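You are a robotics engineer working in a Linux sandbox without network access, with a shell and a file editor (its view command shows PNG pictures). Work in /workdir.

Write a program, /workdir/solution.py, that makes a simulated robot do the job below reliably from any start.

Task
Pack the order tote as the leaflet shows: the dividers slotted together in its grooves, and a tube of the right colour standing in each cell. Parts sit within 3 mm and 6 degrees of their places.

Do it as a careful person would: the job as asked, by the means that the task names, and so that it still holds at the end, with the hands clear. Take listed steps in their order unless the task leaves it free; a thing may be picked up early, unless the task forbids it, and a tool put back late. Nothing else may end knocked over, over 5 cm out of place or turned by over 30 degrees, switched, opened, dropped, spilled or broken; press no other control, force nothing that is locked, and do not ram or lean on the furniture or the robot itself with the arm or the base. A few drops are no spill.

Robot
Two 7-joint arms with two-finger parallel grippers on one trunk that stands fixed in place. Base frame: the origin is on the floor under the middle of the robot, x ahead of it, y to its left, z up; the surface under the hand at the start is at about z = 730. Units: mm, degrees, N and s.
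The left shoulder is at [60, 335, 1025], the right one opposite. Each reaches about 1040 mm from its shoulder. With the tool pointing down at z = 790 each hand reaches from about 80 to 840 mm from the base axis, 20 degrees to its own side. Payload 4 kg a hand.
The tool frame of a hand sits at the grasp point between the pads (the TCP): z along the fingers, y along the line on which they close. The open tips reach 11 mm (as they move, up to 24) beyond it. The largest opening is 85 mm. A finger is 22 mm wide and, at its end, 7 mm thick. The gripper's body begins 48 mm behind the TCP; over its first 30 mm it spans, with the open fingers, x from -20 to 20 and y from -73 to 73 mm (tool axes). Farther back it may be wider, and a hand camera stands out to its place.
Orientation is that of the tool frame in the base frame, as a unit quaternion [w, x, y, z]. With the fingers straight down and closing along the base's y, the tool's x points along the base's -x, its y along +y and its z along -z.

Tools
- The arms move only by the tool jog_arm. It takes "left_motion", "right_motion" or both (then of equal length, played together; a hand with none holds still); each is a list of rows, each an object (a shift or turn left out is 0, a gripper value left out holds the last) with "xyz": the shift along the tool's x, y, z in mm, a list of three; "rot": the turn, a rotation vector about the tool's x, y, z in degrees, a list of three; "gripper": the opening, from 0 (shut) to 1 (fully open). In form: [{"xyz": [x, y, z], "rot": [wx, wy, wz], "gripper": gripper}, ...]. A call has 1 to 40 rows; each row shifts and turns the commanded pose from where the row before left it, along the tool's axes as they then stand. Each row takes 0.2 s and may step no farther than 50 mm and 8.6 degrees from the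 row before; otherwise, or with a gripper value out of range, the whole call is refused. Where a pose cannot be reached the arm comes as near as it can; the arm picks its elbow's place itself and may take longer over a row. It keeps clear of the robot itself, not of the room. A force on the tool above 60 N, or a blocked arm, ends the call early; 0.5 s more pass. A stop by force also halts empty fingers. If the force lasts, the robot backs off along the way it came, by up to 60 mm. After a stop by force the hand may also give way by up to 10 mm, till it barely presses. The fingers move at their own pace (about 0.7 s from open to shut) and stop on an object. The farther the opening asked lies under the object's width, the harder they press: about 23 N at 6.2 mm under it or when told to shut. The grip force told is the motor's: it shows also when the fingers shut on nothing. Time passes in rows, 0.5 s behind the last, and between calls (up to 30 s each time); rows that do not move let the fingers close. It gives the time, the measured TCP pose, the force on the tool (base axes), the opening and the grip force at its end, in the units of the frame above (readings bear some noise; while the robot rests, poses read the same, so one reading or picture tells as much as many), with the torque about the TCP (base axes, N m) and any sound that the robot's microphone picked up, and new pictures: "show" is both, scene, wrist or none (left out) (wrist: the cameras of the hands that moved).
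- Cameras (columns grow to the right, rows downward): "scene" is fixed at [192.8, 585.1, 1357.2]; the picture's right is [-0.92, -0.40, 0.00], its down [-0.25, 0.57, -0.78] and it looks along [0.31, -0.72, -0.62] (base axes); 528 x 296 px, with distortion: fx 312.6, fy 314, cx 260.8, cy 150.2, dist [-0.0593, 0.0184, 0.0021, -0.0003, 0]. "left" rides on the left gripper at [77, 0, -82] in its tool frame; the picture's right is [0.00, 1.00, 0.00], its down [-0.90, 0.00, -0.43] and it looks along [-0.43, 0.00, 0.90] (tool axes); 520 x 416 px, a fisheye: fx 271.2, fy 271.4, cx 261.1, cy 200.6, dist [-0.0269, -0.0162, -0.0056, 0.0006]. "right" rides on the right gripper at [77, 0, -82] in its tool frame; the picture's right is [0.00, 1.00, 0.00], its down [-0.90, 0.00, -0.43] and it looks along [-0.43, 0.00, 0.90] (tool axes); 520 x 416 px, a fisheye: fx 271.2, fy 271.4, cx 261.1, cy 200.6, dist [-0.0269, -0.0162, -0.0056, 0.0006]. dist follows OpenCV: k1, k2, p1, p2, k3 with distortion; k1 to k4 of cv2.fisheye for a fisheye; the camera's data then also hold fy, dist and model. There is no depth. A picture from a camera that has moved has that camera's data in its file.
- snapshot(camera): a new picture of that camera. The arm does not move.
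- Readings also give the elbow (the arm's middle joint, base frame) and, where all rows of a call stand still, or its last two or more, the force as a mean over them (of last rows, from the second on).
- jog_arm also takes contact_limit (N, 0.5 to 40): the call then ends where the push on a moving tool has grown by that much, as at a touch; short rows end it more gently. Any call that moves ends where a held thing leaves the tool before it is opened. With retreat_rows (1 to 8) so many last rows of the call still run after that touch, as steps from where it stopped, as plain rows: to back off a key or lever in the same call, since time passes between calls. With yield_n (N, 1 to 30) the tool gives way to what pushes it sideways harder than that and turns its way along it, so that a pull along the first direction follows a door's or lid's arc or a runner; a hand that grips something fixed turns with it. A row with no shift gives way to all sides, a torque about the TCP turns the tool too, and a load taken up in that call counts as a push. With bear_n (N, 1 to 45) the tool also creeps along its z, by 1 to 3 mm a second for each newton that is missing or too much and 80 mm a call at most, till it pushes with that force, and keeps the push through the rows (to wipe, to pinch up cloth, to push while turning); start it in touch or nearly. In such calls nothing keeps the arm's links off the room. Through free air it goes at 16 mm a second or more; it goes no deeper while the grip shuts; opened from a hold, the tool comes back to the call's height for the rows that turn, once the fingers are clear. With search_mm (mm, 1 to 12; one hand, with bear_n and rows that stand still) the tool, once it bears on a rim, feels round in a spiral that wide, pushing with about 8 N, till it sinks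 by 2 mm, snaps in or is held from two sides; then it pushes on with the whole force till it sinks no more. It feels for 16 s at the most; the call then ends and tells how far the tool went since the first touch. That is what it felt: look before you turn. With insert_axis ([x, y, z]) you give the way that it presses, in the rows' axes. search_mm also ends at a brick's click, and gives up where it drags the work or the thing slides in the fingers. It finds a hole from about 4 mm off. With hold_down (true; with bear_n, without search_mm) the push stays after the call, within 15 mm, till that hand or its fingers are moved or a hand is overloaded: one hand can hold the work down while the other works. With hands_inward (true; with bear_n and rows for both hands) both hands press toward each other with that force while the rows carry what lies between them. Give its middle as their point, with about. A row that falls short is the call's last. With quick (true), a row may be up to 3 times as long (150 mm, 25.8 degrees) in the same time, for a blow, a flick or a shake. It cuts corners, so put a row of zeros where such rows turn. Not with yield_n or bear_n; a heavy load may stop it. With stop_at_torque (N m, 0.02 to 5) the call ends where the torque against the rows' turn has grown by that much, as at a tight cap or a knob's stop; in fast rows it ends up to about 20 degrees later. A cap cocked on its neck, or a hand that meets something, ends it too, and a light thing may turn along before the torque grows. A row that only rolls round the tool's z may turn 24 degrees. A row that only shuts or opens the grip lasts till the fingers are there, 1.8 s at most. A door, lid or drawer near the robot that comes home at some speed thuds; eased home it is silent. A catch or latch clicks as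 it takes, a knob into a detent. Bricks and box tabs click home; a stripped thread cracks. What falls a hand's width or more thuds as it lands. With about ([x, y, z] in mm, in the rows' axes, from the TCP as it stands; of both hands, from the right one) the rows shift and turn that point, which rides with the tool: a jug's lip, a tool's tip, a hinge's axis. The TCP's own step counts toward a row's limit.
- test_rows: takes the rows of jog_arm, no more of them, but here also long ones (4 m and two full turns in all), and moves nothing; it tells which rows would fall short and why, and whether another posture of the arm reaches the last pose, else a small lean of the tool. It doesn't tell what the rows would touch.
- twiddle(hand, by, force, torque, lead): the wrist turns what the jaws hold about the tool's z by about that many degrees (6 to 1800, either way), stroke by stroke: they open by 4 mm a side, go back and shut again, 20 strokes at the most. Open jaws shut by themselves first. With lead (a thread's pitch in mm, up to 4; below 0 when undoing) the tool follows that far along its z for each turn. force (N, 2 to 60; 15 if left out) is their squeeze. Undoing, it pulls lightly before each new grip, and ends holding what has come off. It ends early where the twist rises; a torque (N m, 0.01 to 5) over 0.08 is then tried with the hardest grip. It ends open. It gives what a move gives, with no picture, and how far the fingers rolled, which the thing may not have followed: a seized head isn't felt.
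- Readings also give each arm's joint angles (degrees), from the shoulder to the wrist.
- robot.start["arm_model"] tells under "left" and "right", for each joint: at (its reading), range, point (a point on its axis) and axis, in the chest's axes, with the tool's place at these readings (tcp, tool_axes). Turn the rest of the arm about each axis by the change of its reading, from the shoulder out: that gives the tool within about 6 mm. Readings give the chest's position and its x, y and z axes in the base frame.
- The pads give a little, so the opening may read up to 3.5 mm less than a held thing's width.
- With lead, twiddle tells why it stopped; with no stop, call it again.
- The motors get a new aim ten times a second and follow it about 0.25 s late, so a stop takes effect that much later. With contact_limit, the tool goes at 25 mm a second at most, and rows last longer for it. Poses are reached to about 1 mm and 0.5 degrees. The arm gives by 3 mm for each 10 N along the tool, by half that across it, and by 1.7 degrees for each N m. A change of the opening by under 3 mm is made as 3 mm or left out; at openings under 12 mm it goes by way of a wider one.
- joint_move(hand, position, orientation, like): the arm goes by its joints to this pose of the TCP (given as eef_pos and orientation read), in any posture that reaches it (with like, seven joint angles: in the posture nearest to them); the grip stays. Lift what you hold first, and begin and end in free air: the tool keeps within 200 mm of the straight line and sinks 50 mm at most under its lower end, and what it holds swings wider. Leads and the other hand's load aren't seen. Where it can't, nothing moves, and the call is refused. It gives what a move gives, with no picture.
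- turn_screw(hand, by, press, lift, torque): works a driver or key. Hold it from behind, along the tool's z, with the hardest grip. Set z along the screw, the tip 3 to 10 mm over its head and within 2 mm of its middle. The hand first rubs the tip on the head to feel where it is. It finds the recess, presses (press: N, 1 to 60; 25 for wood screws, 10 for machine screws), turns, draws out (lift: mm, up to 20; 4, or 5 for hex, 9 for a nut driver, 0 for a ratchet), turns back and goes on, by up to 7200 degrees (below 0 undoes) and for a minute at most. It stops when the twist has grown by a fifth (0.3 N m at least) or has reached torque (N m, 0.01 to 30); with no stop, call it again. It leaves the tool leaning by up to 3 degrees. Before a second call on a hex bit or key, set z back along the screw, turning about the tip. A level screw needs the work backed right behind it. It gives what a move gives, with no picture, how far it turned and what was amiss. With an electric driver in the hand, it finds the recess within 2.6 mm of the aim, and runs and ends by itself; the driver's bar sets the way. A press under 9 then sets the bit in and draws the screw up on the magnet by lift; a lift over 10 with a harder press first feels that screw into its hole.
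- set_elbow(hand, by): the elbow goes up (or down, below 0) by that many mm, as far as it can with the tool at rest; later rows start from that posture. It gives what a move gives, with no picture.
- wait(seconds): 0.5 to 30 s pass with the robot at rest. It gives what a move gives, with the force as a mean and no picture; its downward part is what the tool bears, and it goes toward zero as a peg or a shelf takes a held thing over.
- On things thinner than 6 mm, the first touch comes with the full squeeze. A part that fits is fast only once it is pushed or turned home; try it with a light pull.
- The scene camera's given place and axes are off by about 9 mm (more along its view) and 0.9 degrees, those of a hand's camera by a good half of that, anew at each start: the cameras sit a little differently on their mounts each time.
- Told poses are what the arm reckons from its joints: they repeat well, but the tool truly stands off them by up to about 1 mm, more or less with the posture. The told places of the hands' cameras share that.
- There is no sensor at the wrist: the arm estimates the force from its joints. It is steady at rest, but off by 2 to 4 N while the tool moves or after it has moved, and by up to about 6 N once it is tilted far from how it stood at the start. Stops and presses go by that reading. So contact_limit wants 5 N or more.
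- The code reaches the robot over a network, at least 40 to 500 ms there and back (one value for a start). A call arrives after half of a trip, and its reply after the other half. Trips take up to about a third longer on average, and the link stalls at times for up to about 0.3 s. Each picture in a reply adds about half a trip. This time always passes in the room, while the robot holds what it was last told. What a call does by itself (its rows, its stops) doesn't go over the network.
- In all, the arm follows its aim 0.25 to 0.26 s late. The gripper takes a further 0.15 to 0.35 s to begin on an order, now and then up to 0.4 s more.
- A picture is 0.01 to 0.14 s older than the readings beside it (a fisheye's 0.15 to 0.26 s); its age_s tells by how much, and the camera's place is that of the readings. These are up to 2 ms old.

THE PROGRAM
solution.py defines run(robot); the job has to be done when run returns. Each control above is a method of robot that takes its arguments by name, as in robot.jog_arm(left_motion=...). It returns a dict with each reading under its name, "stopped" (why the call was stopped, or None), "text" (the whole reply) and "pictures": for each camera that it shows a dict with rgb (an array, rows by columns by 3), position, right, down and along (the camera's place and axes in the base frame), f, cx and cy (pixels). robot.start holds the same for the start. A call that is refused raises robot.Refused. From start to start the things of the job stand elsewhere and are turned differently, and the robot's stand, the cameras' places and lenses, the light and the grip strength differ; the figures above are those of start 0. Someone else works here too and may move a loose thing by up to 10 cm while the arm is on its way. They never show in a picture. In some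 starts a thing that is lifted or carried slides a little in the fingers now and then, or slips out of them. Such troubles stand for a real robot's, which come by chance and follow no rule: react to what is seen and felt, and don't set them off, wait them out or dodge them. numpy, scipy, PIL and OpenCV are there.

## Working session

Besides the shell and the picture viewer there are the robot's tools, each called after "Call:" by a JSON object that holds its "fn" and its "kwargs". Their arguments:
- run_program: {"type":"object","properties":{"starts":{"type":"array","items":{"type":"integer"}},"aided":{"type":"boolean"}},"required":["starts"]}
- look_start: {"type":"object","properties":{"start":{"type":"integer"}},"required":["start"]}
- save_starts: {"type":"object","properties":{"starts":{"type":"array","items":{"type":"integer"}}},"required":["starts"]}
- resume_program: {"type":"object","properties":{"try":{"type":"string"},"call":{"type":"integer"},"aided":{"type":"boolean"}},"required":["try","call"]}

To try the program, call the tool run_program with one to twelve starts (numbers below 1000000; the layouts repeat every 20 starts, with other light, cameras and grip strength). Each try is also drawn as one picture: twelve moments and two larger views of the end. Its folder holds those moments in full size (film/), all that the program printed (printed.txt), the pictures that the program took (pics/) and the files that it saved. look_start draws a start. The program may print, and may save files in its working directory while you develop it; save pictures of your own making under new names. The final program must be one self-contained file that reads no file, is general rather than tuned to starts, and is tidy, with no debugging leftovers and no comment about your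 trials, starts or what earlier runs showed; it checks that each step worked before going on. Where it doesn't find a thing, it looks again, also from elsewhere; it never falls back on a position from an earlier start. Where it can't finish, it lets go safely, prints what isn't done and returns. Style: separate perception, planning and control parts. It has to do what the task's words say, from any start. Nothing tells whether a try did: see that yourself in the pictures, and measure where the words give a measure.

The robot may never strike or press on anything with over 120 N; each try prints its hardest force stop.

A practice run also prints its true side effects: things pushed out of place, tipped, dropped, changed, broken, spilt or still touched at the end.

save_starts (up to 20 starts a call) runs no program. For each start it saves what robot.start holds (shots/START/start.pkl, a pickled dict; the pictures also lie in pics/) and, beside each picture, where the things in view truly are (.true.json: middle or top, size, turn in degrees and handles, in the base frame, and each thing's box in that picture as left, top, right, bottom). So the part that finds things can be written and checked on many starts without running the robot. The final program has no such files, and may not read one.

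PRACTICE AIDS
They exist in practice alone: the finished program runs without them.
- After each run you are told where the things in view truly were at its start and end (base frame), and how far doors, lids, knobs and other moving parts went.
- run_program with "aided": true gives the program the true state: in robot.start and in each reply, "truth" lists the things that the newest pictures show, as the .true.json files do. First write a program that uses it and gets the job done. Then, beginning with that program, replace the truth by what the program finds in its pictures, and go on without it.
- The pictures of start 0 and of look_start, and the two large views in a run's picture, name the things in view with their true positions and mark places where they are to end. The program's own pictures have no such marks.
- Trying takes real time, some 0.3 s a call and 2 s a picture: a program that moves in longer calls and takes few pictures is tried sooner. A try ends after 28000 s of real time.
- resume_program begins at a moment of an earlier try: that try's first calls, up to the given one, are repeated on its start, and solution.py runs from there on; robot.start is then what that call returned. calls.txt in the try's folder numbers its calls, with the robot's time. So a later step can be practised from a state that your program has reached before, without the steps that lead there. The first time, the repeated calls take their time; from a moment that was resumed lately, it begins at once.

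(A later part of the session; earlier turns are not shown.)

View /workdir/runs/021_start500/film.png

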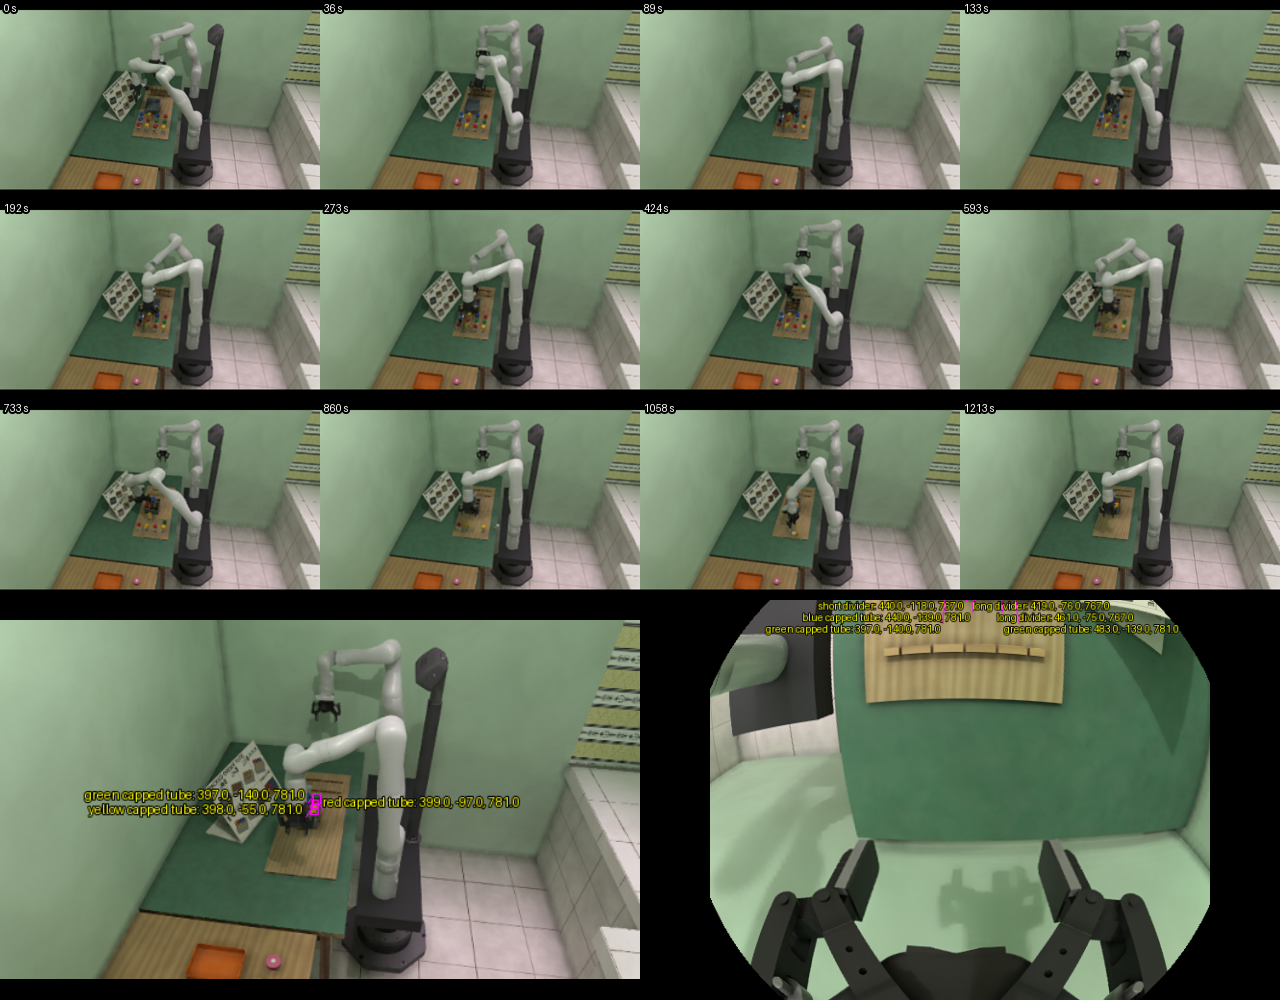

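```bash
cd /workdir && cat src/10_geometry.py src/20_views.py src/21_tote.py
```

```text
# ----------------------------------------------------------------------------------------------
# Geometry
# ----------------------------------------------------------------------------------------------

UP = np.array([0.0, 0.0, 1.0])
DOWN = np.diag([-1.0, 1.0, -1.0])


def unit(v):
    v = np.asarray(v, float)
    return v / (np.linalg.norm(v, axis=-1, keepdims=True) + 1e-12)


def ramp(value, low, high):
    return np.clip((value - low) / (high - low), 0, 1)


def turn(vector):
    """Rotation matrix of a rotation vector in degrees."""
    return Rotation.from_rotvec(vector, degrees=True).as_matrix()


def turn_vector(matrix):
    return Rotation.from_matrix(matrix).as_rotvec(degrees=True)


def wrap(angle, period=360.0):
    return (angle + period / 2) % period - period / 2


def heading(v):
    return np.degrees(np.arctan2(v[1], v[0]))


def angle_between(a, b):
    return np.degrees(np.arctan2(np.linalg.norm(np.cross(a, b)), np.dot(a, b)))


def level(angle):
    """The level unit vector with this heading."""
    return np.array([np.cos(np.radians(angle)), np.sin(np.radians(angle)), 0.0])


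class Pose:
    """A rigid frame: its origin p, and its axes as the columns of R."""

    def __init__(self, p, R=None):
        self.p = np.array(p, float)
        self.R = np.eye(3) if R is None else np.array(R, float)

    def __matmul__(self, other):
        return Pose(self.to_world(other.p), self.R @ other.R)

    def inverse(self):
        return Pose(-self.p @ self.R, self.R.T)

    def to_world(self, points):
        return np.asarray(points) @ self.R.T + self.p

    def to_local(self, points):
        return (np.asarray(points) - self.p) @ self.R

    def moved(self, shift):
        return Pose(self.p + shift, self.R)

    def at_height(self, z):
        return Pose([self.p[0], self.p[1], z], self.R)

    def gap_to(self, other):
        """Distance and angle to another frame."""
        return np.linalg.norm(self.p - other.p), np.linalg.norm(turn_vector(self.R.T @ other.R))


def tool_pose(point, yaw, lean=(0.0, 0.0, 0.0)):
    """A tool that points down, turned by yaw and then leant by a level rotation vector."""
    return Pose(point, turn(lean) @ turn(yaw * UP) @ DOWN)


def yaw_and_lean(R):
    lean = unit(np.cross(-UP, R[:, 2])) * angle_between(-UP, R[:, 2])
    return heading((turn(lean).T @ R @ DOWN)[:, 0]), lean


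def nudged(pose, change):
    """A pose shifted and turned about its own origin, both in base axes."""
    return Pose(pose.p + change[:3], turn(change[3:]) @ pose.R)


def plane_grid(frame, half_x, half_y, pitch):
    """Points of a frame's x-y plane, indexed by x and then y."""
    x, y = np.meshgrid(np.arange(-half_x, half_x + 1e-6, pitch), np.arange(-half_y, half_y + 1e-6, pitch),
                       indexing="ij")
    return frame.to_world(np.stack([x, y, np.zeros_like(x)], -1))


# ----------------------------------------------------------------------------------------------
# Perception: views and edge fitting
# ----------------------------------------------------------------------------------------------

BRIGHT = np.array([1.0, 1.0, 1.0]) / 3
BLUISH = np.array([-0.7, 0.0, 0.7])
LIT_CARD = np.array([0.6, 0.35, 0.05])
CARD = np.zeros(3)      # in place of a colour mix: go by the view's card map


def chroma(rgb):
    """Redness and yellowness, whatever the brightness."""
    red, green, blue = np.moveaxis(rgb + 2, -1, 0)
    total = red + green + blue
    return (red - green) / total, ((red + green) / 2 - blue) / total


def cap_colours(rgb):
    """For each cap colour, how surely each pixel has it."""
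    a, b = chroma(cv2.GaussianBlur(rgb, (0, 0), 0.8))
    lit = ramp(rgb.max(-1), 25, 40)
    vivid = np.maximum(ramp(b, 0.19, 0.23), ramp(b, 0.085, 0.115) * ramp(rgb[..., 1], 155, 185))
    return {"red": lit * ramp(a - 0.5 * b, 0.025, 0.065),
            "blue": lit * ramp(-b, 0.07, 0.11),
            "green": lit * ramp(-a, 0.075, 0.105) * ramp(b + 0.22 * a, -0.003, 0.009),
            "yellow": lit * ramp(b - 2.8 * a, 0.025, 0.06) * ramp(a, -0.05, -0.025) * vivid}


def card_colour(rgb, on_tote):
    """How surely each pixel shows a divider: a brown that is more ochre than the wood, or any brown on the tote."""
    red, green, blue = np.moveaxis(np.log(cv2.GaussianBlur(rgb, (0, 0), 0.7) + 2), -1, 0)
    warm, yellow = red - green, green - blue
    ochre = yellow + 0.5 * warm + 0.07 * green
    brown = (ramp(warm, 0.0, 0.07) * ramp(warm, 0.55, 0.45) * ramp(yellow, 0.12, 0.18) * ramp(yellow, 1.05, 0.9)
             * ramp(rgb.max(-1), 14, 22))

    def spread(image):
        return cv2.blur(cv2.blur(image, (121, 121)), (121, 121))

    usual = wood = min(np.median(np.append(ochre[brown > 0.5], 0.75)), 0.85)
    for _ in range(3):
        plain = brown * (ochre < wood + 0.05) * (1 - on_tote)
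        wood = (spread(plain * ochre) + 0.02 * usual) / (spread(plain) + 0.02)
    return (brown * np.maximum(ramp(ochre - wood, 0.06, 0.15), on_tote)).astype(np.float32)


class HandCamera:
    """What is learnt about a hand's camera: its true place on the hand and its colour cast."""

    def __init__(self):
        self.mount = CAMERA
        self.gain = np.ones(3, np.float32)


class View:
    """A fisheye picture with the pose of the hand that took it."""

    def __init__(self, picture, tcp, opening, camera, tote=None):
        u, _, vt = np.linalg.svd(np.column_stack([picture["right"], picture["down"], picture["along"]]))
        self.tool = Pose(tcp, u @ vt @ CAMERA.R.T)
        self.camera, self.opening, self.tote = camera, opening, tote
        self.focal = np.array([picture["f"], picture.get("fy", picture["f"])])
        self.centre = np.array([picture["cx"], picture["cy"]])
        self.lens = np.r_[np.asarray(picture["dist"], float)[3::-1], 1.0]
        self.raw = cv2.GaussianBlur(np.asarray(picture["rgb"], np.float32), (0, 0), 0.7)
        self.refresh()

    def refresh(self):
        """Takes over the camera's present calibration."""
        self.pose = self.tool @ self.camera.mount
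        self.rgb = self.raw * self.camera.gain
        rims = [self.tote.to_world(np.array([[1, 1, 0], [1, -1, 0], [-1, -1, 0], [-1, 1, 0]]) * [*TOTE_OUTER, 0]
                                   * 0.97)] if self.tote else []
        self.caps, self.card = cap_colours(self.rgb), card_colour(self.rgb, self.silhouette(rims))
        lit = ndimage.binary_fill_holes(cv2.blur(self.raw.max(2), (5, 5)) > 9)
        v, u = np.indices(lit.shape)
        clear = (lit & (np.hypot(u - self.centre[0], v - self.centre[1]) < 272)).astype(np.uint8)
        for prism in hand_prisms(self.opening):
            corners = self.project(self.tool.to_world(prism_corners(*prism)))
            cv2.fillConvexPoly(clear, cv2.convexHull(corners.astype(np.int32)), 0)
        margin = 31 if self.camera.mount is CAMERA else 9
        self.clear = cv2.erode(clear, np.ones((margin, margin), np.uint8)).astype(np.float32)
        self.clear[:3] = self.clear[-3:] = self.clear[:, :3] = self.clear[:, -3:] = 0

    def project(self, points, pose=None):
        q = (pose or self.pose).to_local(points)
        radius = np.hypot(q[..., 0], q[..., 1]) + 1e-9
        angle = np.minimum(np.arctan2(radius, q[..., 2]), 1.25)
        scale = angle * np.polyval(self.lens, angle ** 2) / radius
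        return q[..., :2] * scale[..., None] * self.focal + self.centre

    def silhouette(self, polygons):
        """An image that is 1 where the view shows one of these flat polygons."""
        image = np.zeros(self.raw.shape[:2], np.uint8)
        for corners in polygons:
            border = np.vstack(np.linspace(corners, np.roll(corners, -1, 0), 8, endpoint=False, axis=1))
            cv2.fillPoly(image, [self.project(border).round().astype(np.int32)], 1)
        return image

    def rays(self, pixels):
        q = (np.asarray(pixels, float) - self.centre) / self.focal
        radius = np.linalg.norm(q, axis=-1, keepdims=True) + 1e-9
        angle = radius
        for _ in range(8):
            angle = radius / np.polyval(self.lens, angle ** 2)
        return np.concatenate([q * np.sin(angle) / radius, np.cos(angle)], -1) @ self.pose.R.T

    def on_plane(self, pixels, point, normal=UP):
        rays = self.rays(pixels)
        return self.pose.p + rays * ((point - self.pose.p) @ normal / (rays @ normal))[..., None]

    def sees(self, points):
        return sample(self.clear, self.project(points)) > 0.99


def sample(image, pixels):
    """The image's values at any array of pixel places; zero outside of it."""
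    flat = np.asarray(pixels, np.float32).reshape(-1, 2)
    padded = np.zeros((-(-max(len(flat), 1) // 4096) * 4096, 2), np.float32)
    padded[:len(flat)] = flat
    values = cv2.remap(image, padded.reshape(-1, 4096, 2), None, cv2.INTER_LINEAR)
    return values.reshape(len(padded), -1)[:len(flat)].reshape(np.shape(pixels)[:-1] + image.shape[2:])


@dataclass
class Edges:
    """Points on a thing's edges in its own frame. The colour mix should rise toward one side."""

    points: np.ndarray
    tangents: np.ndarray
    toward: np.ndarray
    mix: np.ndarray

    @staticmethod
    def line(start, end, toward, mix, spacing=5.0):
        start, end = np.asarray(start, float), np.asarray(end, float)
        count = max(2, int(np.linalg.norm(end - start) / spacing) + 1)
        return Edges(np.linspace(start, end, count), *(np.tile(v, (count, 1)) for v in
                                                        (unit(end - start), np.asarray(toward, float), mix)))

    @staticmethod
    def join(parts):
        return Edges(*(np.vstack(column) for column in zip(*(vars(part).values() for part in parts))))

    def where(self, keep):
        return Edges(*(column[keep] for column in vars(self).values()))


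@dataclass
class Match:
    """Where a view shows a thing's edge points: pixels on the edges, their normals, and how many were sought."""

    view: View
    points: np.ndarray
    pixels: np.ndarray
    normals: np.ndarray
    sought: int

    def misfit(self, pose, camera_pose=None):
        return ((self.view.project(pose.to_world(self.points), camera_pose) - self.pixels) * self.normals).sum(1)

    def agreeing(self, pose):
        """How many edge points bear out a pose, allowing for the little that the arm stands off its reading."""
        errors = self.misfit(pose)
        weighted = self.normals.T / (1 + (errors / 1.5) ** 2)
        shift = np.linalg.solve(weighted @ self.normals + np.eye(2), weighted @ errors)
        return np.count_nonzero(np.abs(errors - self.normals @ np.clip(shift, -1.2, 1.2)) < 1.0)


def match_edges(view, pose, edges, reach, least=0.035):
    """Looks across each edge point, up to reach pixels, for the colour step that it should make."""
    edges = edges.where(view.sees(pose.to_world(edges.points)))
    pixels = view.project(pose.to_world(edges.points))
    along = unit(view.project(pose.to_world(edges.points + 0.3 * edges.tangents)) - pixels)
    normals = along[:, ::-1] * [-1.0, 1.0]
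    side = ((view.project(pose.to_world(edges.points + 0.3 * edges.toward)) - pixels) * normals).sum(1)
    normals *= np.where(side < 0, -1.0, 1.0)[:, None]
    offsets = np.arange(-reach - 1.5, reach + 1.51, 0.5)
    spots = (pixels[:, None, None] + offsets[:, None, None] * normals[:, None, None]
             + np.arange(-2.0, 2.1)[:, None] * along[:, None, None])
    colours = sample(view.rgb, spots).mean(2)
    profile = (colours * edges.mix[:, None]).sum(2) / (colours.mean((1, 2))[:, None] + 10)
    profile += 0.2 * sample(view.card, spots).mean(2) * ~edges.mix.any(1, keepdims=True)
    step, offsets = profile[:, 4:] - profile[:, :-4], offsets[2:-2]
    peaks = (step[:, 1:-1] >= step[:, :-2]) & (step[:, 1:-1] > step[:, 2:])
    merit = np.where(peaks, step[:, 1:-1] * (1 - 0.5 * (offsets[1:-1] / reach) ** 2), 0)
    best, rows = merit.argmax(1) + 1, np.arange(len(pixels))
    before, top, after = (step[rows, best + k] for k in (-1, 0, 1))
    shift = offsets[best] + 0.25 * (before - after) / np.minimum(before - 2 * top + after, -1e-9)
    found = merit[rows, best - 1] > least
    return Match(view, edges.points[found], (pixels + shift[:, None] * normals)[found], normals[found], len(pixels))


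SHIFT = np.eye(6)[[0, 1]]
SLIDE = np.eye(6)[[0, 1, 5]]
SHIFT_AND_RISE = np.eye(6)[[0, 1, 2]]
SLIDE_AND_RISE = np.eye(6)[[0, 1, 2, 5]]
ANY_MOVE = np.eye(6)


def support(matches, pose):
    """The share of the edge points in sight that bear out a pose."""
    return sum(match.agreeing(pose) for match in matches) / max(sum(match.sought for match in matches), 12)


def fit_pose(views, outline, pose, freedom, reaches=(6, 4, 2.5)):
    """Moves a thing within its freedom till outline(view, pose) lies on the views' edges. Gives pose and support."""
    for reach in reaches:
        matches = [match_edges(view, pose, outline(view, pose), reach) for view in views]

        def misfit(at):
            return np.concatenate([match.misfit(at) for match in matches])

        for scale in (reach / 2, reach / 3, reach / 4):
            errors = misfit(pose)
            slopes = np.column_stack([(misfit(nudged(pose, 0.05 * move)) - errors) / 0.05 for move in freedom])
            weighted = slopes.T / (1 + (errors / scale) ** 2)
            change = np.linalg.solve(weighted @ slopes + 0.3 * np.eye(len(freedom)), -weighted @ errors)
            pose = nudged(pose, change @ freedom)
    return pose, support(matches, pose)


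# ----------------------------------------------------------------------------------------------
# Perception: the tote, and the cameras' calibration on it
# ----------------------------------------------------------------------------------------------

RIM_COLOUR = np.array([0.89, 1.0, 1.0])


def rim_edges(view, tote):
    """The rim's inner and outer edges. The tote's frame lies in the middle of its rim."""
    eye, parts = tote.to_local(view.pose.p), []
    for axis, side in itertools.product((0, 1), (-1.0, 1.0)):
        out, along = side * np.eye(3)[axis], np.eye(3)[1 - axis] * (TOTE_INNER[1 - axis] - 4)
        inner, outer = out * TOTE_INNER[axis], out * TOTE_OUTER[axis]
        parts.append(Edges.line(inner - along, inner + along, out, BRIGHT))
        wall_in_sight = (eye - outer) @ out / eye[2]
        if not -0.02 < wall_in_sight < 0.1:
            parts.append(Edges.line(outer - along, outer + along, -out, BRIGHT if wall_in_sight > 0 else BLUISH))
    return Edges.join(parts)


def refit_tote(views, tote, parts):
    """The tote as the views show it close to this pose, past any of these parts that hide its rim; or None."""
    def outline(view, pose):
        edges = rim_edges(view, pose)
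        sight_lines = np.linspace(pose.to_world(edges.points), view.pose.p, 50)[:35]
        hidden = np.zeros(len(edges.points), bool)
        for part in parts:
            hidden |= Solid.of(part).gaps(sight_lines).min(0) < 1.5
        return edges.where(~hidden)

    tote, _ = fit_pose(views, outline, tote, SLIDE)
    rims = [outline(view, tote) for view in views]
    for axis in (0, 1):
        sides = [match_edges(view, tote, rim.where(rim.toward[:, axis] != 0), 2.5) for view, rim in zip(views, rims)]
        if support(sides, tote) < 0.45:
            return None
    return tote


def search_tote(view, middle, span, yaws):
    """The best place for the rim within span of a point: a bluish band with darker inside and warmer outside."""
    pitch, best = 2.0, (-np.inf, None)
    for yaw in yaws:
        frame = Pose(middle, turn(yaw * UP))
        pixels = view.project(plane_grid(frame, span + 100, span + 100, pitch))
        colours, clear = sample(view.rgb, pixels), sample(view.clear, pixels)
        light = colours @ BRIGHT + 10
        blue, light, sides = colours @ BLUISH / light, np.log(light), []
        for axis, side in itertools.product((0, 1), (-1, 1)):
            def band(image, beyond):
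                distance = (TOTE_INNER[axis] + TOTE_OUTER[axis]) / 2 + beyond
                return np.roll(image, -side * int(round(distance / pitch)), axis)

            def excess(image, beyond, full):
                return np.clip((band(image, 0) - band(image, beyond)) / full, 0, 1) * band(clear, beyond)

            merit = excess(light, -6, 0.3) + np.maximum(excess(blue, 6, 0.25), excess(light, 6, 0.3))
            merit *= np.clip(band(blue, 0) * 8 + 2, 0, 1) * band(clear, 0) / 2
            sides.append(ndimage.uniform_filter1d(merit, int(2 * TOTE_INNER[1 - axis] / pitch), 1 - axis))
        border = int(100 / pitch)
        merit = (np.sqrt(np.maximum(sides, 0)).mean(0) ** 2)[border:-border, border:-border]
        i, j = np.unravel_index(merit.argmax(), merit.shape)
        if merit[i, j] > best[0]:
            best = merit[i, j], Pose(frame.to_world([i * pitch - span, j * pitch - span, 0]), frame.R)
    return best[1], best[0]


def find_tote(view, middle, span, yaws, freedom=SLIDE):
    """The tote near a point, or None."""
    tote, merit = search_tote(view, middle, span, yaws)
    tote, share = fit_pose([view], rim_edges, tote, freedom, (7, 5, 3, 2.5))
    return tote if merit > 0.3 and share > 0.5 else None


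def calibrate(camera, views, tote):
    """Finds the camera's true mount and the tote from views of it. Gives the tote, or None if they disagree."""
    yaws = heading(tote.R[:, 0]) + np.array([-3.0, 0.0, 3.0])
    seen = [(view, find_tote(view, tote.p, 30, yaws, SLIDE_AND_RISE)) for view in views]
    views = [view for view, pose in seen if pose]
    matches = [match_edges(view, pose, rim_edges(view, pose), 2.5) for view, pose in seen if pose]
    if len(views) < 4:
        return None

    def unpack(x):
        return nudged(tote, x[:3] @ SLIDE), nudged(CAMERA, x[3:])

    def misfit(x):
        pose, mount = unpack(x)
        return np.concatenate([m.misfit(pose, m.view.tool @ mount) for m in matches] + [x[3:6] / 5, x[6:] / 0.6])

    x = least_squares(misfit, np.zeros(9), loss="soft_l1").x
    for _ in range(2):
        x = least_squares(misfit, x, loss="cauchy", f_scale=0.7).x
        pose, camera.mount = unpack(x)
        for view in views:
            view.refresh()
        matches = [match_edges(view, pose, rim_edges(view, pose), 2.5) for view in views]
    agreeing = sum(np.count_nonzero(np.abs(m.misfit(pose)) < 1.2) > 0.5 * m.sought for m in matches)
    if agreeing < 4:
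        return None
    band = np.vstack([Edges.line([x, -75, 0], [x, 75, 0], UP, UP).points for x in (-64.6, 64.6)])
    colours = np.vstack([sample(view.raw, view.project(pose.to_world(band))) + 1 for view in views])
    camera.gain = (RIM_COLOUR / np.median(colours / colours[:, 1:2], 0)).astype(np.float32)
    for view in views:
        view.refresh()
    return pose
```

```bash
cd /workdir && cat src/22_tubes.py src/23_dividers.py src/24_leaflet.py src/25_observe.py
```

```text
# ----------------------------------------------------------------------------------------------
# Perception: tubes
# ----------------------------------------------------------------------------------------------

CAP_MIX = {"red": [0.7, -0.8, 0.0], "blue": [-0.5, -0.2, 0.7], "green": [-0.6, 1.0, -0.6], "yellow": [0.0, 0.7, -0.8]}
CAP_AXES = np.array([turn(tilt * level(around)) @ UP
                     for tilt, count in ((0, 1), (22, 6), (45, 10), (68, 14), (90, 20), (115, 12), (145, 8))
                     for around in np.arange(count) * 360 / count])


def frame_along(axis):
    return turn(unit(np.cross(UP, axis) + [1e-9, 0, 0]) * angle_between(UP, axis))


def cap_outline(colour):
    """The outline function of a cap: its silhouette, and where it meets the body."""
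    mix = np.array(CAP_MIX[colour])

    def outline(view, pose):
        eye = pose.to_local(view.pose.p)
        facing = np.degrees(np.arccos(min(1.0, CAP_RADIUS / (np.hypot(*eye[:2]) + 1e-9))))
        angles = np.arange(-175.0, 180.0, 10.0)
        out = np.array([level(heading(eye) + angle) for angle in angles])
        near = np.abs(angles) < facing

        def arc(keep, z, toward, mix):
            return Edges(out * CAP_RADIUS + z * UP, np.cross(UP, out), toward + 0 * out, mix + 0 * out).where(keep)

        parts = [arc(~near, 0, -out, mix) if eye[2] > 0 else arc(near, 0, -UP, mix), arc(near, -CAP_LENGTH, UP, mix)]
        if pose.R[2, 2] > 0.8 and np.hypot(*eye[:2]) > 0.3 * eye[2] + CAP_RADIUS:
            parts.append(arc(near & (np.abs(angles) < 60), 0, -out, BRIGHT))
        if np.hypot(*eye[:2]) > 0.6 * abs(eye[2]):
            for side in (level(heading(eye) - facing), level(heading(eye) + facing)):
                parts.append(Edges.line(side * CAP_RADIUS - 3 * UP, side * CAP_RADIUS - (CAP_LENGTH - 3) * UP,
                                        -side, mix, 3.0))
        return Edges.join(parts)

    return outline


def cap_merit(views, colour, tops, axes):
    """For many places of a cap: how well its outline fits the colour, and in how many views."""
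    angles = np.radians(np.arange(-77, 78, 22))[:, None, None]
    merits = []
    for view in views:
        back = unit(view.pose.p - tops)
        across = unit(np.cross(axes, back) + 1e-6 * view.pose.R[:, 0])
        near, upward = np.cos(angles) * np.cross(across, axes), np.cos(angles) * np.cross(back, across)
        across = np.sin(angles) * across
        end_in_sight = np.sign((back * axes).sum(1, keepdims=True))
        edge = tops + np.vstack([CAP_RADIUS * (across - end_in_sight * near),
                                 CAP_RADIUS * (across + near) - CAP_LENGTH * axes])
        out = np.vstack([across + upward, across - upward])
        inner, outer = view.project(edge - 2.5 * out), view.project(edge + 2.5 * out)
        clear = sample(view.clear, inner) * sample(view.clear, outer)
        step = sample(view.caps[colour], inner) * (1 - 0.7 * sample(view.caps[colour], outer))
        merits.append(np.where(clear.mean(0) > 0.7, (step * clear).sum(0) / (clear.sum(0) + 1e-6), np.nan))
    count = np.isfinite(merits).sum(0)
    spare = np.where(count > 2, np.nan_to_num(merits, nan=1.0).min(0), 0)
    return (np.nansum(merits, 0) - 0.7 * spare) / np.maximum(count - 0.7 * (count > 2), 1), count


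def colour_spots(view, colour, least_radius):
    """Middles and radii, in pixels, of the roundish patches of a cap colour."""
    mask = ((view.caps[colour] > 0.5) & (view.clear > 0)).astype(np.uint8)
    depth = cv2.GaussianBlur(cv2.distanceTransform(mask, cv2.DIST_L2, 5), (0, 0), max(1.0, least_radius / 3))
    size = 2 * int(least_radius) + 1
    v, u = np.nonzero((depth >= cv2.dilate(depth, np.ones((size, size), np.uint8))) & (depth > least_radius))
    return np.column_stack([u, v]).astype(float), depth[v, u]


def label_merit(views, pose):
    """How much the stretch beyond a cap looks like a printed label: colourless, and both light and dark."""
    merits = []
    for view in views:
        facing = heading(pose.to_local(view.pose.p))
        points = pose.to_world([CAP_RADIUS * level(facing + angle) - (CAP_LENGTH + depth) * UP
                                for angle in range(-45, 46, 6) for depth in range(2, 16, 2)])
        colours = sample(view.rgb, view.project(points[view.sees(points)]))
        if len(colours) > 60:
            light = colours @ BRIGHT
            plain = ramp(np.hypot(*chroma(colours)), 0.1, 0.06).mean()
            merits.append(plain * (0.3 + ramp(np.percentile(light, 85) - np.percentile(light, 15), 10, 70)))
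    return np.mean(merits) if merits else 0.0


def refit_tube(views, tube, freedom=ANY_MOVE):
    return Part(tube.kind, *fit_pose(views, cap_outline(tube.kind), tube.pose, freedom, (5, 3, 2.5)))


def rested_tube(views, tube, tote):
    """Refits a tube as standing or lying on a floor if it nearly does so; gives None otherwise."""
    standing = tube.tilt < 8
    heights = floors_at(tote, tube.middle) + (TUBE_LENGTH if standing else TUBE_RADIUS)
    height = heights[np.abs(heights - tube.pose.p[2]).argmin()]
    if abs(height - tube.pose.p[2]) > 3.5 or not (standing or abs(tube.tilt - 90) < 7):
        return None
    axis = UP if standing else level(heading(tube.pose.R[:, 2]))
    pose = Pose(tube.pose.p, frame_along(axis)).at_height(height)
    return refit_tube(views, tube.at(pose), SHIFT if standing else SLIDE)


def is_borne(tube, tote):
    """Whether there is something for a tube in this pose to rest on."""
    tilt = np.radians(tube.tilt)
    lowest = tube.middle[2] - TUBE_LENGTH / 2 * abs(np.cos(tilt)) - TUBE_RADIUS * np.sin(tilt)
    return over_tote(tote, tube.middle, 25) or -RIM_OVER_TABLE - 6 < lowest - tote.p[2] < 15 - RIM_OVER_BOARD


def tube_on_ray(views, colour, view, pixel, tote):
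    """The tube whose cap shows at a pixel, or None."""
    ray, table = view.rays(pixel), tote.p[2] - RIM_OVER_TABLE

    def best(heights, axes):
        centres = view.pose.p + ray * ((heights - view.pose.p[2]) / ray[2])[:, None]
        centres, axes = np.repeat(centres, len(axes), 0), np.tile(axes, (len(heights), 1))
        places = centres + axes * CAP_LENGTH / 2
        merit, count = cap_merit(views, colour, places, axes)
        k = np.argmax(merit * (count >= min(2, len(views))) * ((places - TUBE_LENGTH * axes)[:, 2] > table - 8))
        return Part(colour, Pose(places[k], frame_along(axes[k])), merit[k])

    floors = floors_at(tote, view.on_plane(pixel, tote.p + 15 * UP))
    guesses = [best(np.array([floor + TUBE_LENGTH - CAP_LENGTH / 2]), UP[None]) for floor in floors]
    standing = [rested_tube(views, guess, tote) for guess in guesses if guess.merit > 0.4]
    tube = max(filter(None, standing), key=lambda tube: tube.merit + 0.005 * tube.pose.p[2], default=None)
    if len(views) > 1 and not (tube and tube.merit > 0.85):
        guess = best(np.arange(table + 10, table + 140, 4.0), CAP_AXES)
        if guess.merit > 0.45:
            free = refit_tube(views, guess)
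            flipped = refit_tube(views, free.at(free.pose @ Pose(-CAP_LENGTH * UP, turn([180, 0, 0]))))
            free = max(free, flipped, key=lambda way: way.merit + 0.3 * label_merit(views, way.pose)
                       - (way.pose.to_world(-TUBE_LENGTH * UP)[2] < table - 8))
            free = rested_tube(views, free, tote) or Part(colour, free.pose, free.merit - 0.12)
            if is_borne(free, tote) and (tube is None or free.merit > tube.merit):
                tube = free
    if tube and tube.merit > 0.5 and cap_merit(views, colour, tube.pose.p[None], tube.pose.R[None, :, 2])[0] > 0.5:
        return tube
    return None


def find_tubes(views, tote, wanted):
    """All tubes that the views show at places that wanted(point) accepts, the surest first."""
    tubes = []
    for colour in CAP_MIX:
        spots = [(radius, view, pixel) for view in views for pixel, radius in zip(*colour_spots(view, colour, 4))]
        for radius, view, pixel in sorted(spots, key=lambda spot: -spot[0]):
            ray = view.rays(pixel)
            if ray[2] > -0.5 or not any(wanted(view.on_plane(pixel, tote.p + z * UP)) for z in (-43, 17)):
                continue
            caps = [tube.pose.to_world([0, 0, -CAP_LENGTH / 2]) for tube in tubes if tube.kind == colour]
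            if any(np.linalg.norm(np.cross(cap - view.pose.p, ray)) < TUBE_RADIUS + 2 for cap in caps):
                continue
            tube = tube_on_ray(views, colour, view, pixel, tote)
            if tube and wanted(tube.pose.p):
                tubes.append(tube)
    kept = []
    for tube in sorted(tubes, key=lambda tube: -tube.merit):
        if all(np.linalg.norm(tube.pose.p - other.pose.p) > 1.5 * TUBE_RADIUS for other in kept):
            kept.append(tube)
    return kept


# ----------------------------------------------------------------------------------------------
# Perception: dividers
# ----------------------------------------------------------------------------------------------


def in_sight(view, points, tote):
    """Which points a view shows, with neither the hand nor a wall of the tote in the way."""
    eye, local = tote.to_local(view.pose.p), tote.to_local(points)
    at_rim = eye[:2] + (local[..., :2] - eye[:2]) * (eye[2] / (eye[2] - local[..., 2:]))
    enters, passes = (np.abs(at_rim) < TOTE_INNER).all(-1), (np.abs(at_rim) > TOTE_OUTER).any(-1)
    return view.sees(points) & ((local[..., 2] > 0) | np.where(over_tote(tote, points), enters, passes))


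def plate_border(kind, spacing):
    """A divider's border, each point with the way into the plate."""
    corners = plate_corners(kind)
    ways = unit(np.roll(corners, -1, 0) - corners)
    return Edges.join(Edges.line(corners[k - 1] + 4 * ways[k - 1], corners[k] - 4 * ways[k - 1], ways[k], CARD, spacing)
                      for k in range(4))


def top_strip(kind):
    """Both edges of a divider's lit top, which is all that shows well of it inside the tote."""
    end = np.array([DIVIDER_LENGTH[kind] / 2 - 5, 0, 0])
    sides = np.array([[0, -1, 0], [0, 1, 0]]) * DIVIDER_THICKNESS / 2
    return Edges.join(Edges.line(side - end, side + end, unit(-side), LIT_CARD, 4.0) for side in sides)


def plate_outline(kind, tote):
    """The outline function of a divider: its silhouette. Standing, its shadowed foot gives way to its lit top."""
    border, strip = plate_border(kind, 4.0), top_strip(kind)

    def outline(view, pose):
        eye = pose.to_local(view.pose.p)
        across = unit(np.cross(border.tangents, border.points - eye))
        depth = (across * border.toward).sum(1)
        across *= np.where(depth < 0, -1, 1)[:, None]
        faces = np.sign(across) * [0, DIVIDER_THICKNESS / 2, 0]
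        edges = Edges(border.points - faces, border.tangents, across, border.mix)
        edges = edges.where((np.abs(depth) > 0.12) | (border.toward[:, 0] == 0))
        standing = pose.R[2, 2] > 0.998 and pose.p[2] < tote.p[2] + 15
        if standing and over_tote(tote, pose.p):
            edges = strip
        elif standing:
            edges = Edges.join([edges.where(edges.points[:, 2] > 10 - DIVIDER_HEIGHT),
                                strip.where(strip.points[:, 1] * eye[1] > 0)])
        return edges.where(in_sight(view, pose.to_world(edges.points), tote))

    return outline


def plate_merit(views, taken, tote, kind, middles, turns, margin):
    """For many poses of a divider: how well there is card inside its border and none outside of it."""
    border = plate_border(kind, 13.0)
    points, tangents, inward = (np.einsum("nij,kj->nki", turns, v) for v in
                                (border.points + DIVIDER_HEIGHT / 2 * UP, border.tangents, border.toward))
    points += middles[:, None]
    ends = border.toward[:, :1] != 0
    total, weight = 0.0, 0.0
    for view, known in zip(views, taken):
        across = unit(np.cross(tangents, points - view.pose.p))
        across *= np.where((across * inward).sum(-1, keepdims=True) < 0, -1, 1)
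        inner = view.project(points + margin * inward)
        outer = view.project(points - (margin + 1.5) * np.where(ends, inward, across))
        seen = in_sight(view, points, tote) * (1 - 0.8 * sample(known, inner))
        beyond = sample(view.card, outer) * (1 - 0.6 * sample(known, outer))
        total += (seen * sample(view.card, inner) * (1 - beyond)).sum(1)
        weight += seen.sum(1)
    return total / np.maximum(weight, 0.5 * len(views) * len(border.points))


def search_plate(views, taken, tote, kind, middle, yaw):
    """The best pose for a divider about a place and heading, by ever finer random trials."""
    chance, count = np.random.default_rng(0), 500
    middles = middle + chance.normal(size=(count, 3)) * [14, 6, 8] @ turn(yaw * UP).T
    turns = turn(yaw * UP) @ turn(chance.normal(size=(count, 1)) * [0, 8, 0]) @ turn(
        chance.uniform(-90, 90, (count, 1)) * [1, 0, 0])
    corners = plate_corners(kind) + DIVIDER_HEIGHT / 2 * UP
    for size in 0.75 ** np.arange(9):
        sunk = np.maximum(tote.p[2] - RIM_OVER_TABLE - 2 - middles[:, 2] - (turns[:, 2] @ corners.T).min(1), 0)
        merit = plate_merit(views, taken, tote, kind, middles, turns, 1.5 + 5 * size) - 0.02 * sunk
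        order = np.argsort(-merit)[:25]
        best = Part(kind, Pose(middles[order[0]], turns[order[0]]) @ Pose(DIVIDER_HEIGHT / 2 * UP), merit[order[0]])
        parents = np.tile(order, 10)
        jitter = size * chance.normal(size=(len(parents), 6)) * (np.arange(len(parents)) >= len(order))[:, None]
        middles = middles[parents] + np.einsum("nij,nj->ni", turns[parents], jitter[:, :3] * [7, 4, 5])
        turns = turns[parents] @ turn(jitter[:, 3:] * [12, 4, 3])
    return best


def slot_contrast(views, divider):
    """How clearly the slots show where they belong: in a long divider's top edge, in a short one's bottom edge."""
    places, depths = ((-PITCH, 0, PITCH), (6, 18)) if divider.kind == "long" else ((-PITCH / 2, PITCH / 2), (30, 42))
    points = np.array([[[(x + aside, 0, -z) for aside in (-6, 0, 6)] for z in np.linspace(*depths, 6)] for x in places])
    points, contrast = divider.pose.to_world(points), 0.0
    for view in views:
        shade = np.log(sample(view.rgb, view.project(points)) + 5).mean(1)
        dips = np.minimum(np.abs(shade[:, 1] - shade[:, 0]).max(1), np.abs(shade[:, 1] - shade[:, 2]).max(1))
        contrast += np.minimum(dips, 0.3) @ view.sees(points).all((1, 2))
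    return contrast


def refit_divider(views, divider, tote, freedom=ANY_MOVE):
    return Part(divider.kind, *fit_pose(views, plate_outline(divider.kind, tote), divider.pose, freedom, (4, 3, 2.5)))


def settled_divider(views, taken, tote, guess):
    """Fits a roughly placed divider and tells its top edge. Standing or lying flat on a floor is preferred."""
    free = refit_divider(views, guess, tote)
    flipped = free.at(free.pose @ Pose(-DIVIDER_HEIGHT * UP, turn([180, 0, 0])))
    free = max(free, flipped, key=lambda way: slot_contrast(views, way) + 0.05 * way.pose.R[2, 2]
               + 0.6 * way.pose.R[2, 2] ** 5)
    along, floors, rests = level(heading(free.pose.R[:, 0])), floors_at(tote, free.middle), []
    if free.tilt < 12 and abs(free.pose.p[2] - floors[0] - DIVIDER_HEIGHT) < 9:
        rests.append(Pose(free.pose.p, turn(heading(along) * UP)).at_height(floors[0] + DIVIDER_HEIGHT))
    if abs(free.pose.R[2, 1]) > 0.985:
        normal = np.sign(free.pose.R[2, 1]) * UP
        flat = Pose(free.pose.p, np.column_stack([along, normal, np.cross(along, normal)]))
        heights = np.append(floors, floors[0] + RAIL_SIZE) + DIVIDER_THICKNESS / 2
        rests += [flat.at_height(height) for height in heights if abs(height - free.middle[2]) < 5]
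    fits = [free] + [refit_divider(views, free.at(pose), tote, SLIDE) for pose in rests]
    merits = plate_merit(views, taken, tote, free.kind, np.array([fit.middle for fit in fits]),
                         np.array([fit.pose.R for fit in fits]), 2.5)
    best = np.argmax(merits + [0.1 * (fit is not free) + 0.1 * fit.upright for fit in fits])
    return Part(free.kind, fits[best].pose, merits[best])


def hidden_by(view, dividers):
    image = view.silhouette(divider.pose.to_world(plate_corners(divider.kind)) for divider in dividers)
    return cv2.dilate(image, np.ones((9, 9), np.uint8)).astype(np.float32)


def find_dividers(views, tote, middle, span, known, kinds):
    """The dividers within span of a point, other than the known ones. kinds lists those that there may be."""
    pitch, kinds, found = 3.0, list(kinds), []
    table = plane_grid(Pose(middle).at_height(tote.p[2] - RIM_OVER_TABLE), span, span, pitch)
    space = table[:, :, None] + np.arange(1.5, 100, 4.5)[:, None] * UP
    pixels, seen = [view.project(space) for view in views], np.array([in_sight(view, space, tote) for view in views])
    hull = np.where(seen, [sample(view.card, at) for view, at in zip(views, pixels)], 1).min(0) * (seen.sum(0) >= 3)
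    yaws, bars = np.arange(0, 180, 7.5), []
    for yaw in yaws:
        offsets = np.abs(plane_grid(Pose([0, 0, 0]), 54, 54, pitch) @ turn(yaw * UP))
        bars.append((offsets[..., 0] < 52) * ramp(offsets[..., 1], 7, 2))
    for _ in range(len(kinds) + 3):
        taken = [hidden_by(view, known + found) for view in views]
        fresh = hull * ((seen * [1 - sample(image, at) for image, at in zip(taken, pixels)]).sum(0) > 1.5)
        plan = np.minimum(fresh.sum(2), 8)
        ridges = np.array([cv2.filter2D(plan, -1, bar / bar.sum(), borderType=cv2.BORDER_CONSTANT) for bar in bars])
        k, i, j = np.unravel_index(ridges.argmax(), ridges.shape)
        if ridges[k, i, j] < 0.8 or not kinds:
            break
        offsets = np.abs((table - table[i, j]) @ turn(yaws[k] * UP))
        ridge = (offsets[..., 0] < 70) & (offsets[..., 1] < 8)
        seed = np.average(space[ridge].reshape(-1, 3), 0, fresh[ridge].ravel())
        guess = max((search_plate(views, taken, tote, kind, seed, yaws[k]) for kind in sorted(set(kinds))),
                    key=lambda guess: guess.merit)
        hull[ridge] = 0
        divider = settled_divider(views, taken, tote, guess) if guess.merit > 0.45 else None
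        if divider and divider.merit > 0.52:
            found.append(divider)
            kinds.remove(divider.kind)
    return found


# ----------------------------------------------------------------------------------------------
# Perception: the leaflet
# ----------------------------------------------------------------------------------------------


@dataclass
class Leaflet:
    """The colours of its plan by row (far to near) and column (left to right), and the room that its stand takes."""

    rows: list
    stand: Solid


def printed_dots(view, colour):
    """Rays through the middles of the small round patches of a colour."""
    pixels, radii = colour_spots(view, colour, 2.2)
    pixels, radii = pixels[radii < 14], radii[radii < 14]
    ring = np.array([level(angle)[:2] for angle in range(0, 360, 15)])
    for _ in range(6):
        inside = sum(sample(view.caps[colour], pixels[:, None] + ring * (radii[:, None, None] + beyond))
                     for beyond in (0.0, 0.7, 1.4))
        pixels = pixels + 0.8 * (inside[..., None] * ring).mean(1)
    return view.rays(pixels)


def dots_in_space(views):
    """Every point at which two views may show the same dot, and its colour."""
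    points, colours = [np.zeros((0, 3))], []
    for colour in CAP_MIX:
        rays = [printed_dots(view, colour) for view in views]
        for (first, a), (second, b) in itertools.combinations(zip(views, rays), 2):
            base, a, b = second.pose.p - first.pose.p, a[:, None], b[None]
            normal = np.cross(a, b)
            square = (normal ** 2).sum(-1) + 1e-9
            reach = (np.cross(base, b) * normal).sum(-1) / square
            meet = (np.abs(normal @ base) < 2.5 * np.sqrt(square)) & (square > 0.04) & (reach > 120) & (reach < 600)
            points.append((first.pose.p + reach[..., None] * a)[meet])
            colours += [colour] * len(points[-1])
    return np.vstack(points), np.array(colours)


def find_plan(points):
    """Indices of twelve points that form a small square lattice of three level rows of four, the top row first."""
    tree, best = cKDTree(points), (0.2, None)
    places = np.array([(1.0, row, column) for row in range(3) for column in range(4)])
    for i, j in tree.query_pairs(100.0):
        if np.cross(points[i], points[j])[2] > 0:
            i, j = j, i
        step = (points[j] - points[i]) / 3
        pitch = np.linalg.norm(step)
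        if pitch < 12 or abs(step[2]) > 0.15 * pitch:
            continue
        drops = (points - points[i]) / 2
        square = (np.abs(np.linalg.norm(drops, axis=1) / pitch - 1) < 0.2) & (np.abs(drops @ step) < 0.2 * pitch ** 2)
        for drop in drops[square & (drops[:, 2] < -0.3 * pitch)]:
            members = tree.query(places @ [points[i], drop, step])[1]
            lattice = places @ np.linalg.lstsq(places, points[members], rcond=None)[0]
            miss = np.linalg.norm(lattice - points[members], axis=1).max() / pitch
            if miss < best[0] and len(set(members)) == 12:
                best = miss, members
    return best[1]


def read_leaflet(views, table_z):
    """Reads the leaflet's picture from above, or gives None."""
    points, colours = dots_in_space(views)
    members = find_plan(points) if len(points) >= 12 else None
    if members is None:
        return None
    dots = points[members].reshape(3, 4, 3)
    right = unit((dots[:, -1] - dots[:, 0]).sum(0) * [1, 1, 0])
    normal = unit(np.cross(right, (dots[0] - dots[-1]).sum(0)))
    sheet = Pose(dots.mean((0, 1)), np.column_stack([right, np.cross(normal, right), normal]))
    sheet = sheet.moved(sheet.R[:, 1] * (table_z - sheet.p[2]) / sheet.R[2, 1])
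    stand = Solid(sheet @ Pose([-PLAN_OFF_MIDDLE, LEAFLET_SIZE[1] / 2 - 15, -LEAFLET_SIZE[2] / 2]), LEAFLET_SIZE / 2)
    return Leaflet(colours[members].reshape(3, 4).tolist(), stand)


# ----------------------------------------------------------------------------------------------
# Perception: keeping the scene up to date
# ----------------------------------------------------------------------------------------------


def refit_part(views, part, tote, freedom=None):
    """The part as the views show it close to where it should be, or None."""
    if part.is_tube:
        seen = refit_tube(views, part, (SHIFT if part.upright else SLIDE) if freedom is None else freedom)
        return seen if seen.merit > 0.55 else None
    seen = refit_divider(views, part, tote, SLIDE if freedom is None else freedom)
    return seen if seen.merit > 0.5 else None


def shown_at(views, place, tote):
    """The part as the views show it, if it sits at this place; else None."""
    pitching = np.r_[0, 0, 0, place.pose.R[:, 1]]
    seen = refit_part(views, place, tote, SHIFT if place.is_tube else np.vstack([SLIDE_AND_RISE, pitching]))
    return seen if seen and sits_at(seen, place) else None


def shown_in_hand(views, part, tote):
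    """A part that the other hand holds up, as the views show it. A divider may have swung between the pads."""
    if part.is_tube:
        return refit_part(views, part, tote, SHIFT_AND_RISE) or part
    freedom = np.vstack([SLIDE_AND_RISE, np.r_[0, 0, 0, part.pose.R[:, 0]]])
    pose, merit = fit_pose(views, plate_outline(part.kind, tote), part.pose, freedom, (14, 9, 6, 4, 2.5))
    return part.at(pose) if merit > 0.4 else part


def still_standing(views, divider, tote):
    """A divider that stood, as the views show it if it has hardly moved since; else None."""
    seen = refit_part(views, divider, tote)
    return seen if seen and np.linalg.norm(seen.middle - divider.middle) < 5 else None


def is_phantom(part, solids):
    """Whether a tube would stand in the middle of one of the solids, so that it cannot be there."""
    return part.is_tube and any(Solid.of(part).gaps(solid.skin(8.0)).min() < -7 for solid in solids
                                if solid.gaps(part.middle) < TUBE_LENGTH)


def enter(scene, part):
    """Enters a part that was just seen: as packed, as a better sight of a known one, or as a new one."""
    slot = scene.slot_of(part)
    if slot:
        scene.filled += [slot] * (slot not in scene.filled)
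        return
    same = [other for other in scene.loose
            if other.is_tube and part.is_tube and np.linalg.norm(other.pose.p - part.pose.p) < 25]
    others = [Solid.of(other) for other in scene.parts() if other not in same]
    if all(part.merit > other.merit for other in same) and not is_phantom(part, others + scene.tote_walls()):
        scene.loose = [other for other in scene.loose if other not in same] + [part]


def observe(scene, views, point):
    """Enters what several views of a point show around it, and strikes out what they no longer show there."""
    def covered(place, radius, count):
        return (np.linalg.norm((place - point)[:2]) < radius and scene.leaflet.stand.gaps(place) > 5
                and sum(bool(view.sees(place)) for view in views) >= count)

    earlier = [part for part in scene.loose
               if (covered(part.pose.p, 170, 3) if part.is_tube else covered(part.middle, 125, 3))]
    scene.loose = [part for part in scene.loose if part not in earlier]
    stood = {part: still_standing(views, part, scene.tote) for part in earlier if part.upright and not part.is_tube}
    scene.loose += filter(None, stood.values())
    for place in [scene.in_base(slot) for slot in scene.slots if not slot.is_tube and slot not in scene.filled]:
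        if covered(place.pose.p, 170, 2) and shown_at(views, place, scene.tote):
            enter(scene, place)
    known = [part for part in scene.parts() if not part.is_tube]
    kinds = [kind for kind in scene.unaccounted() if kind in DIVIDER_LENGTH]
    for part in find_dividers(views, scene.tote, point, 210, known, kinds) if kinds and len(views) > 2 else []:
        if covered(part.middle, 160, 3):
            enter(scene, part)
    for part, seen in stood.items():
        if not seen and part.kind in scene.unaccounted():
            scene.loose.append(part)    # it may be hidden by one that leans on it
    for part in find_tubes(views, scene.tote, lambda place: covered(place, 240, 2)):
        enter(scene, part)
```

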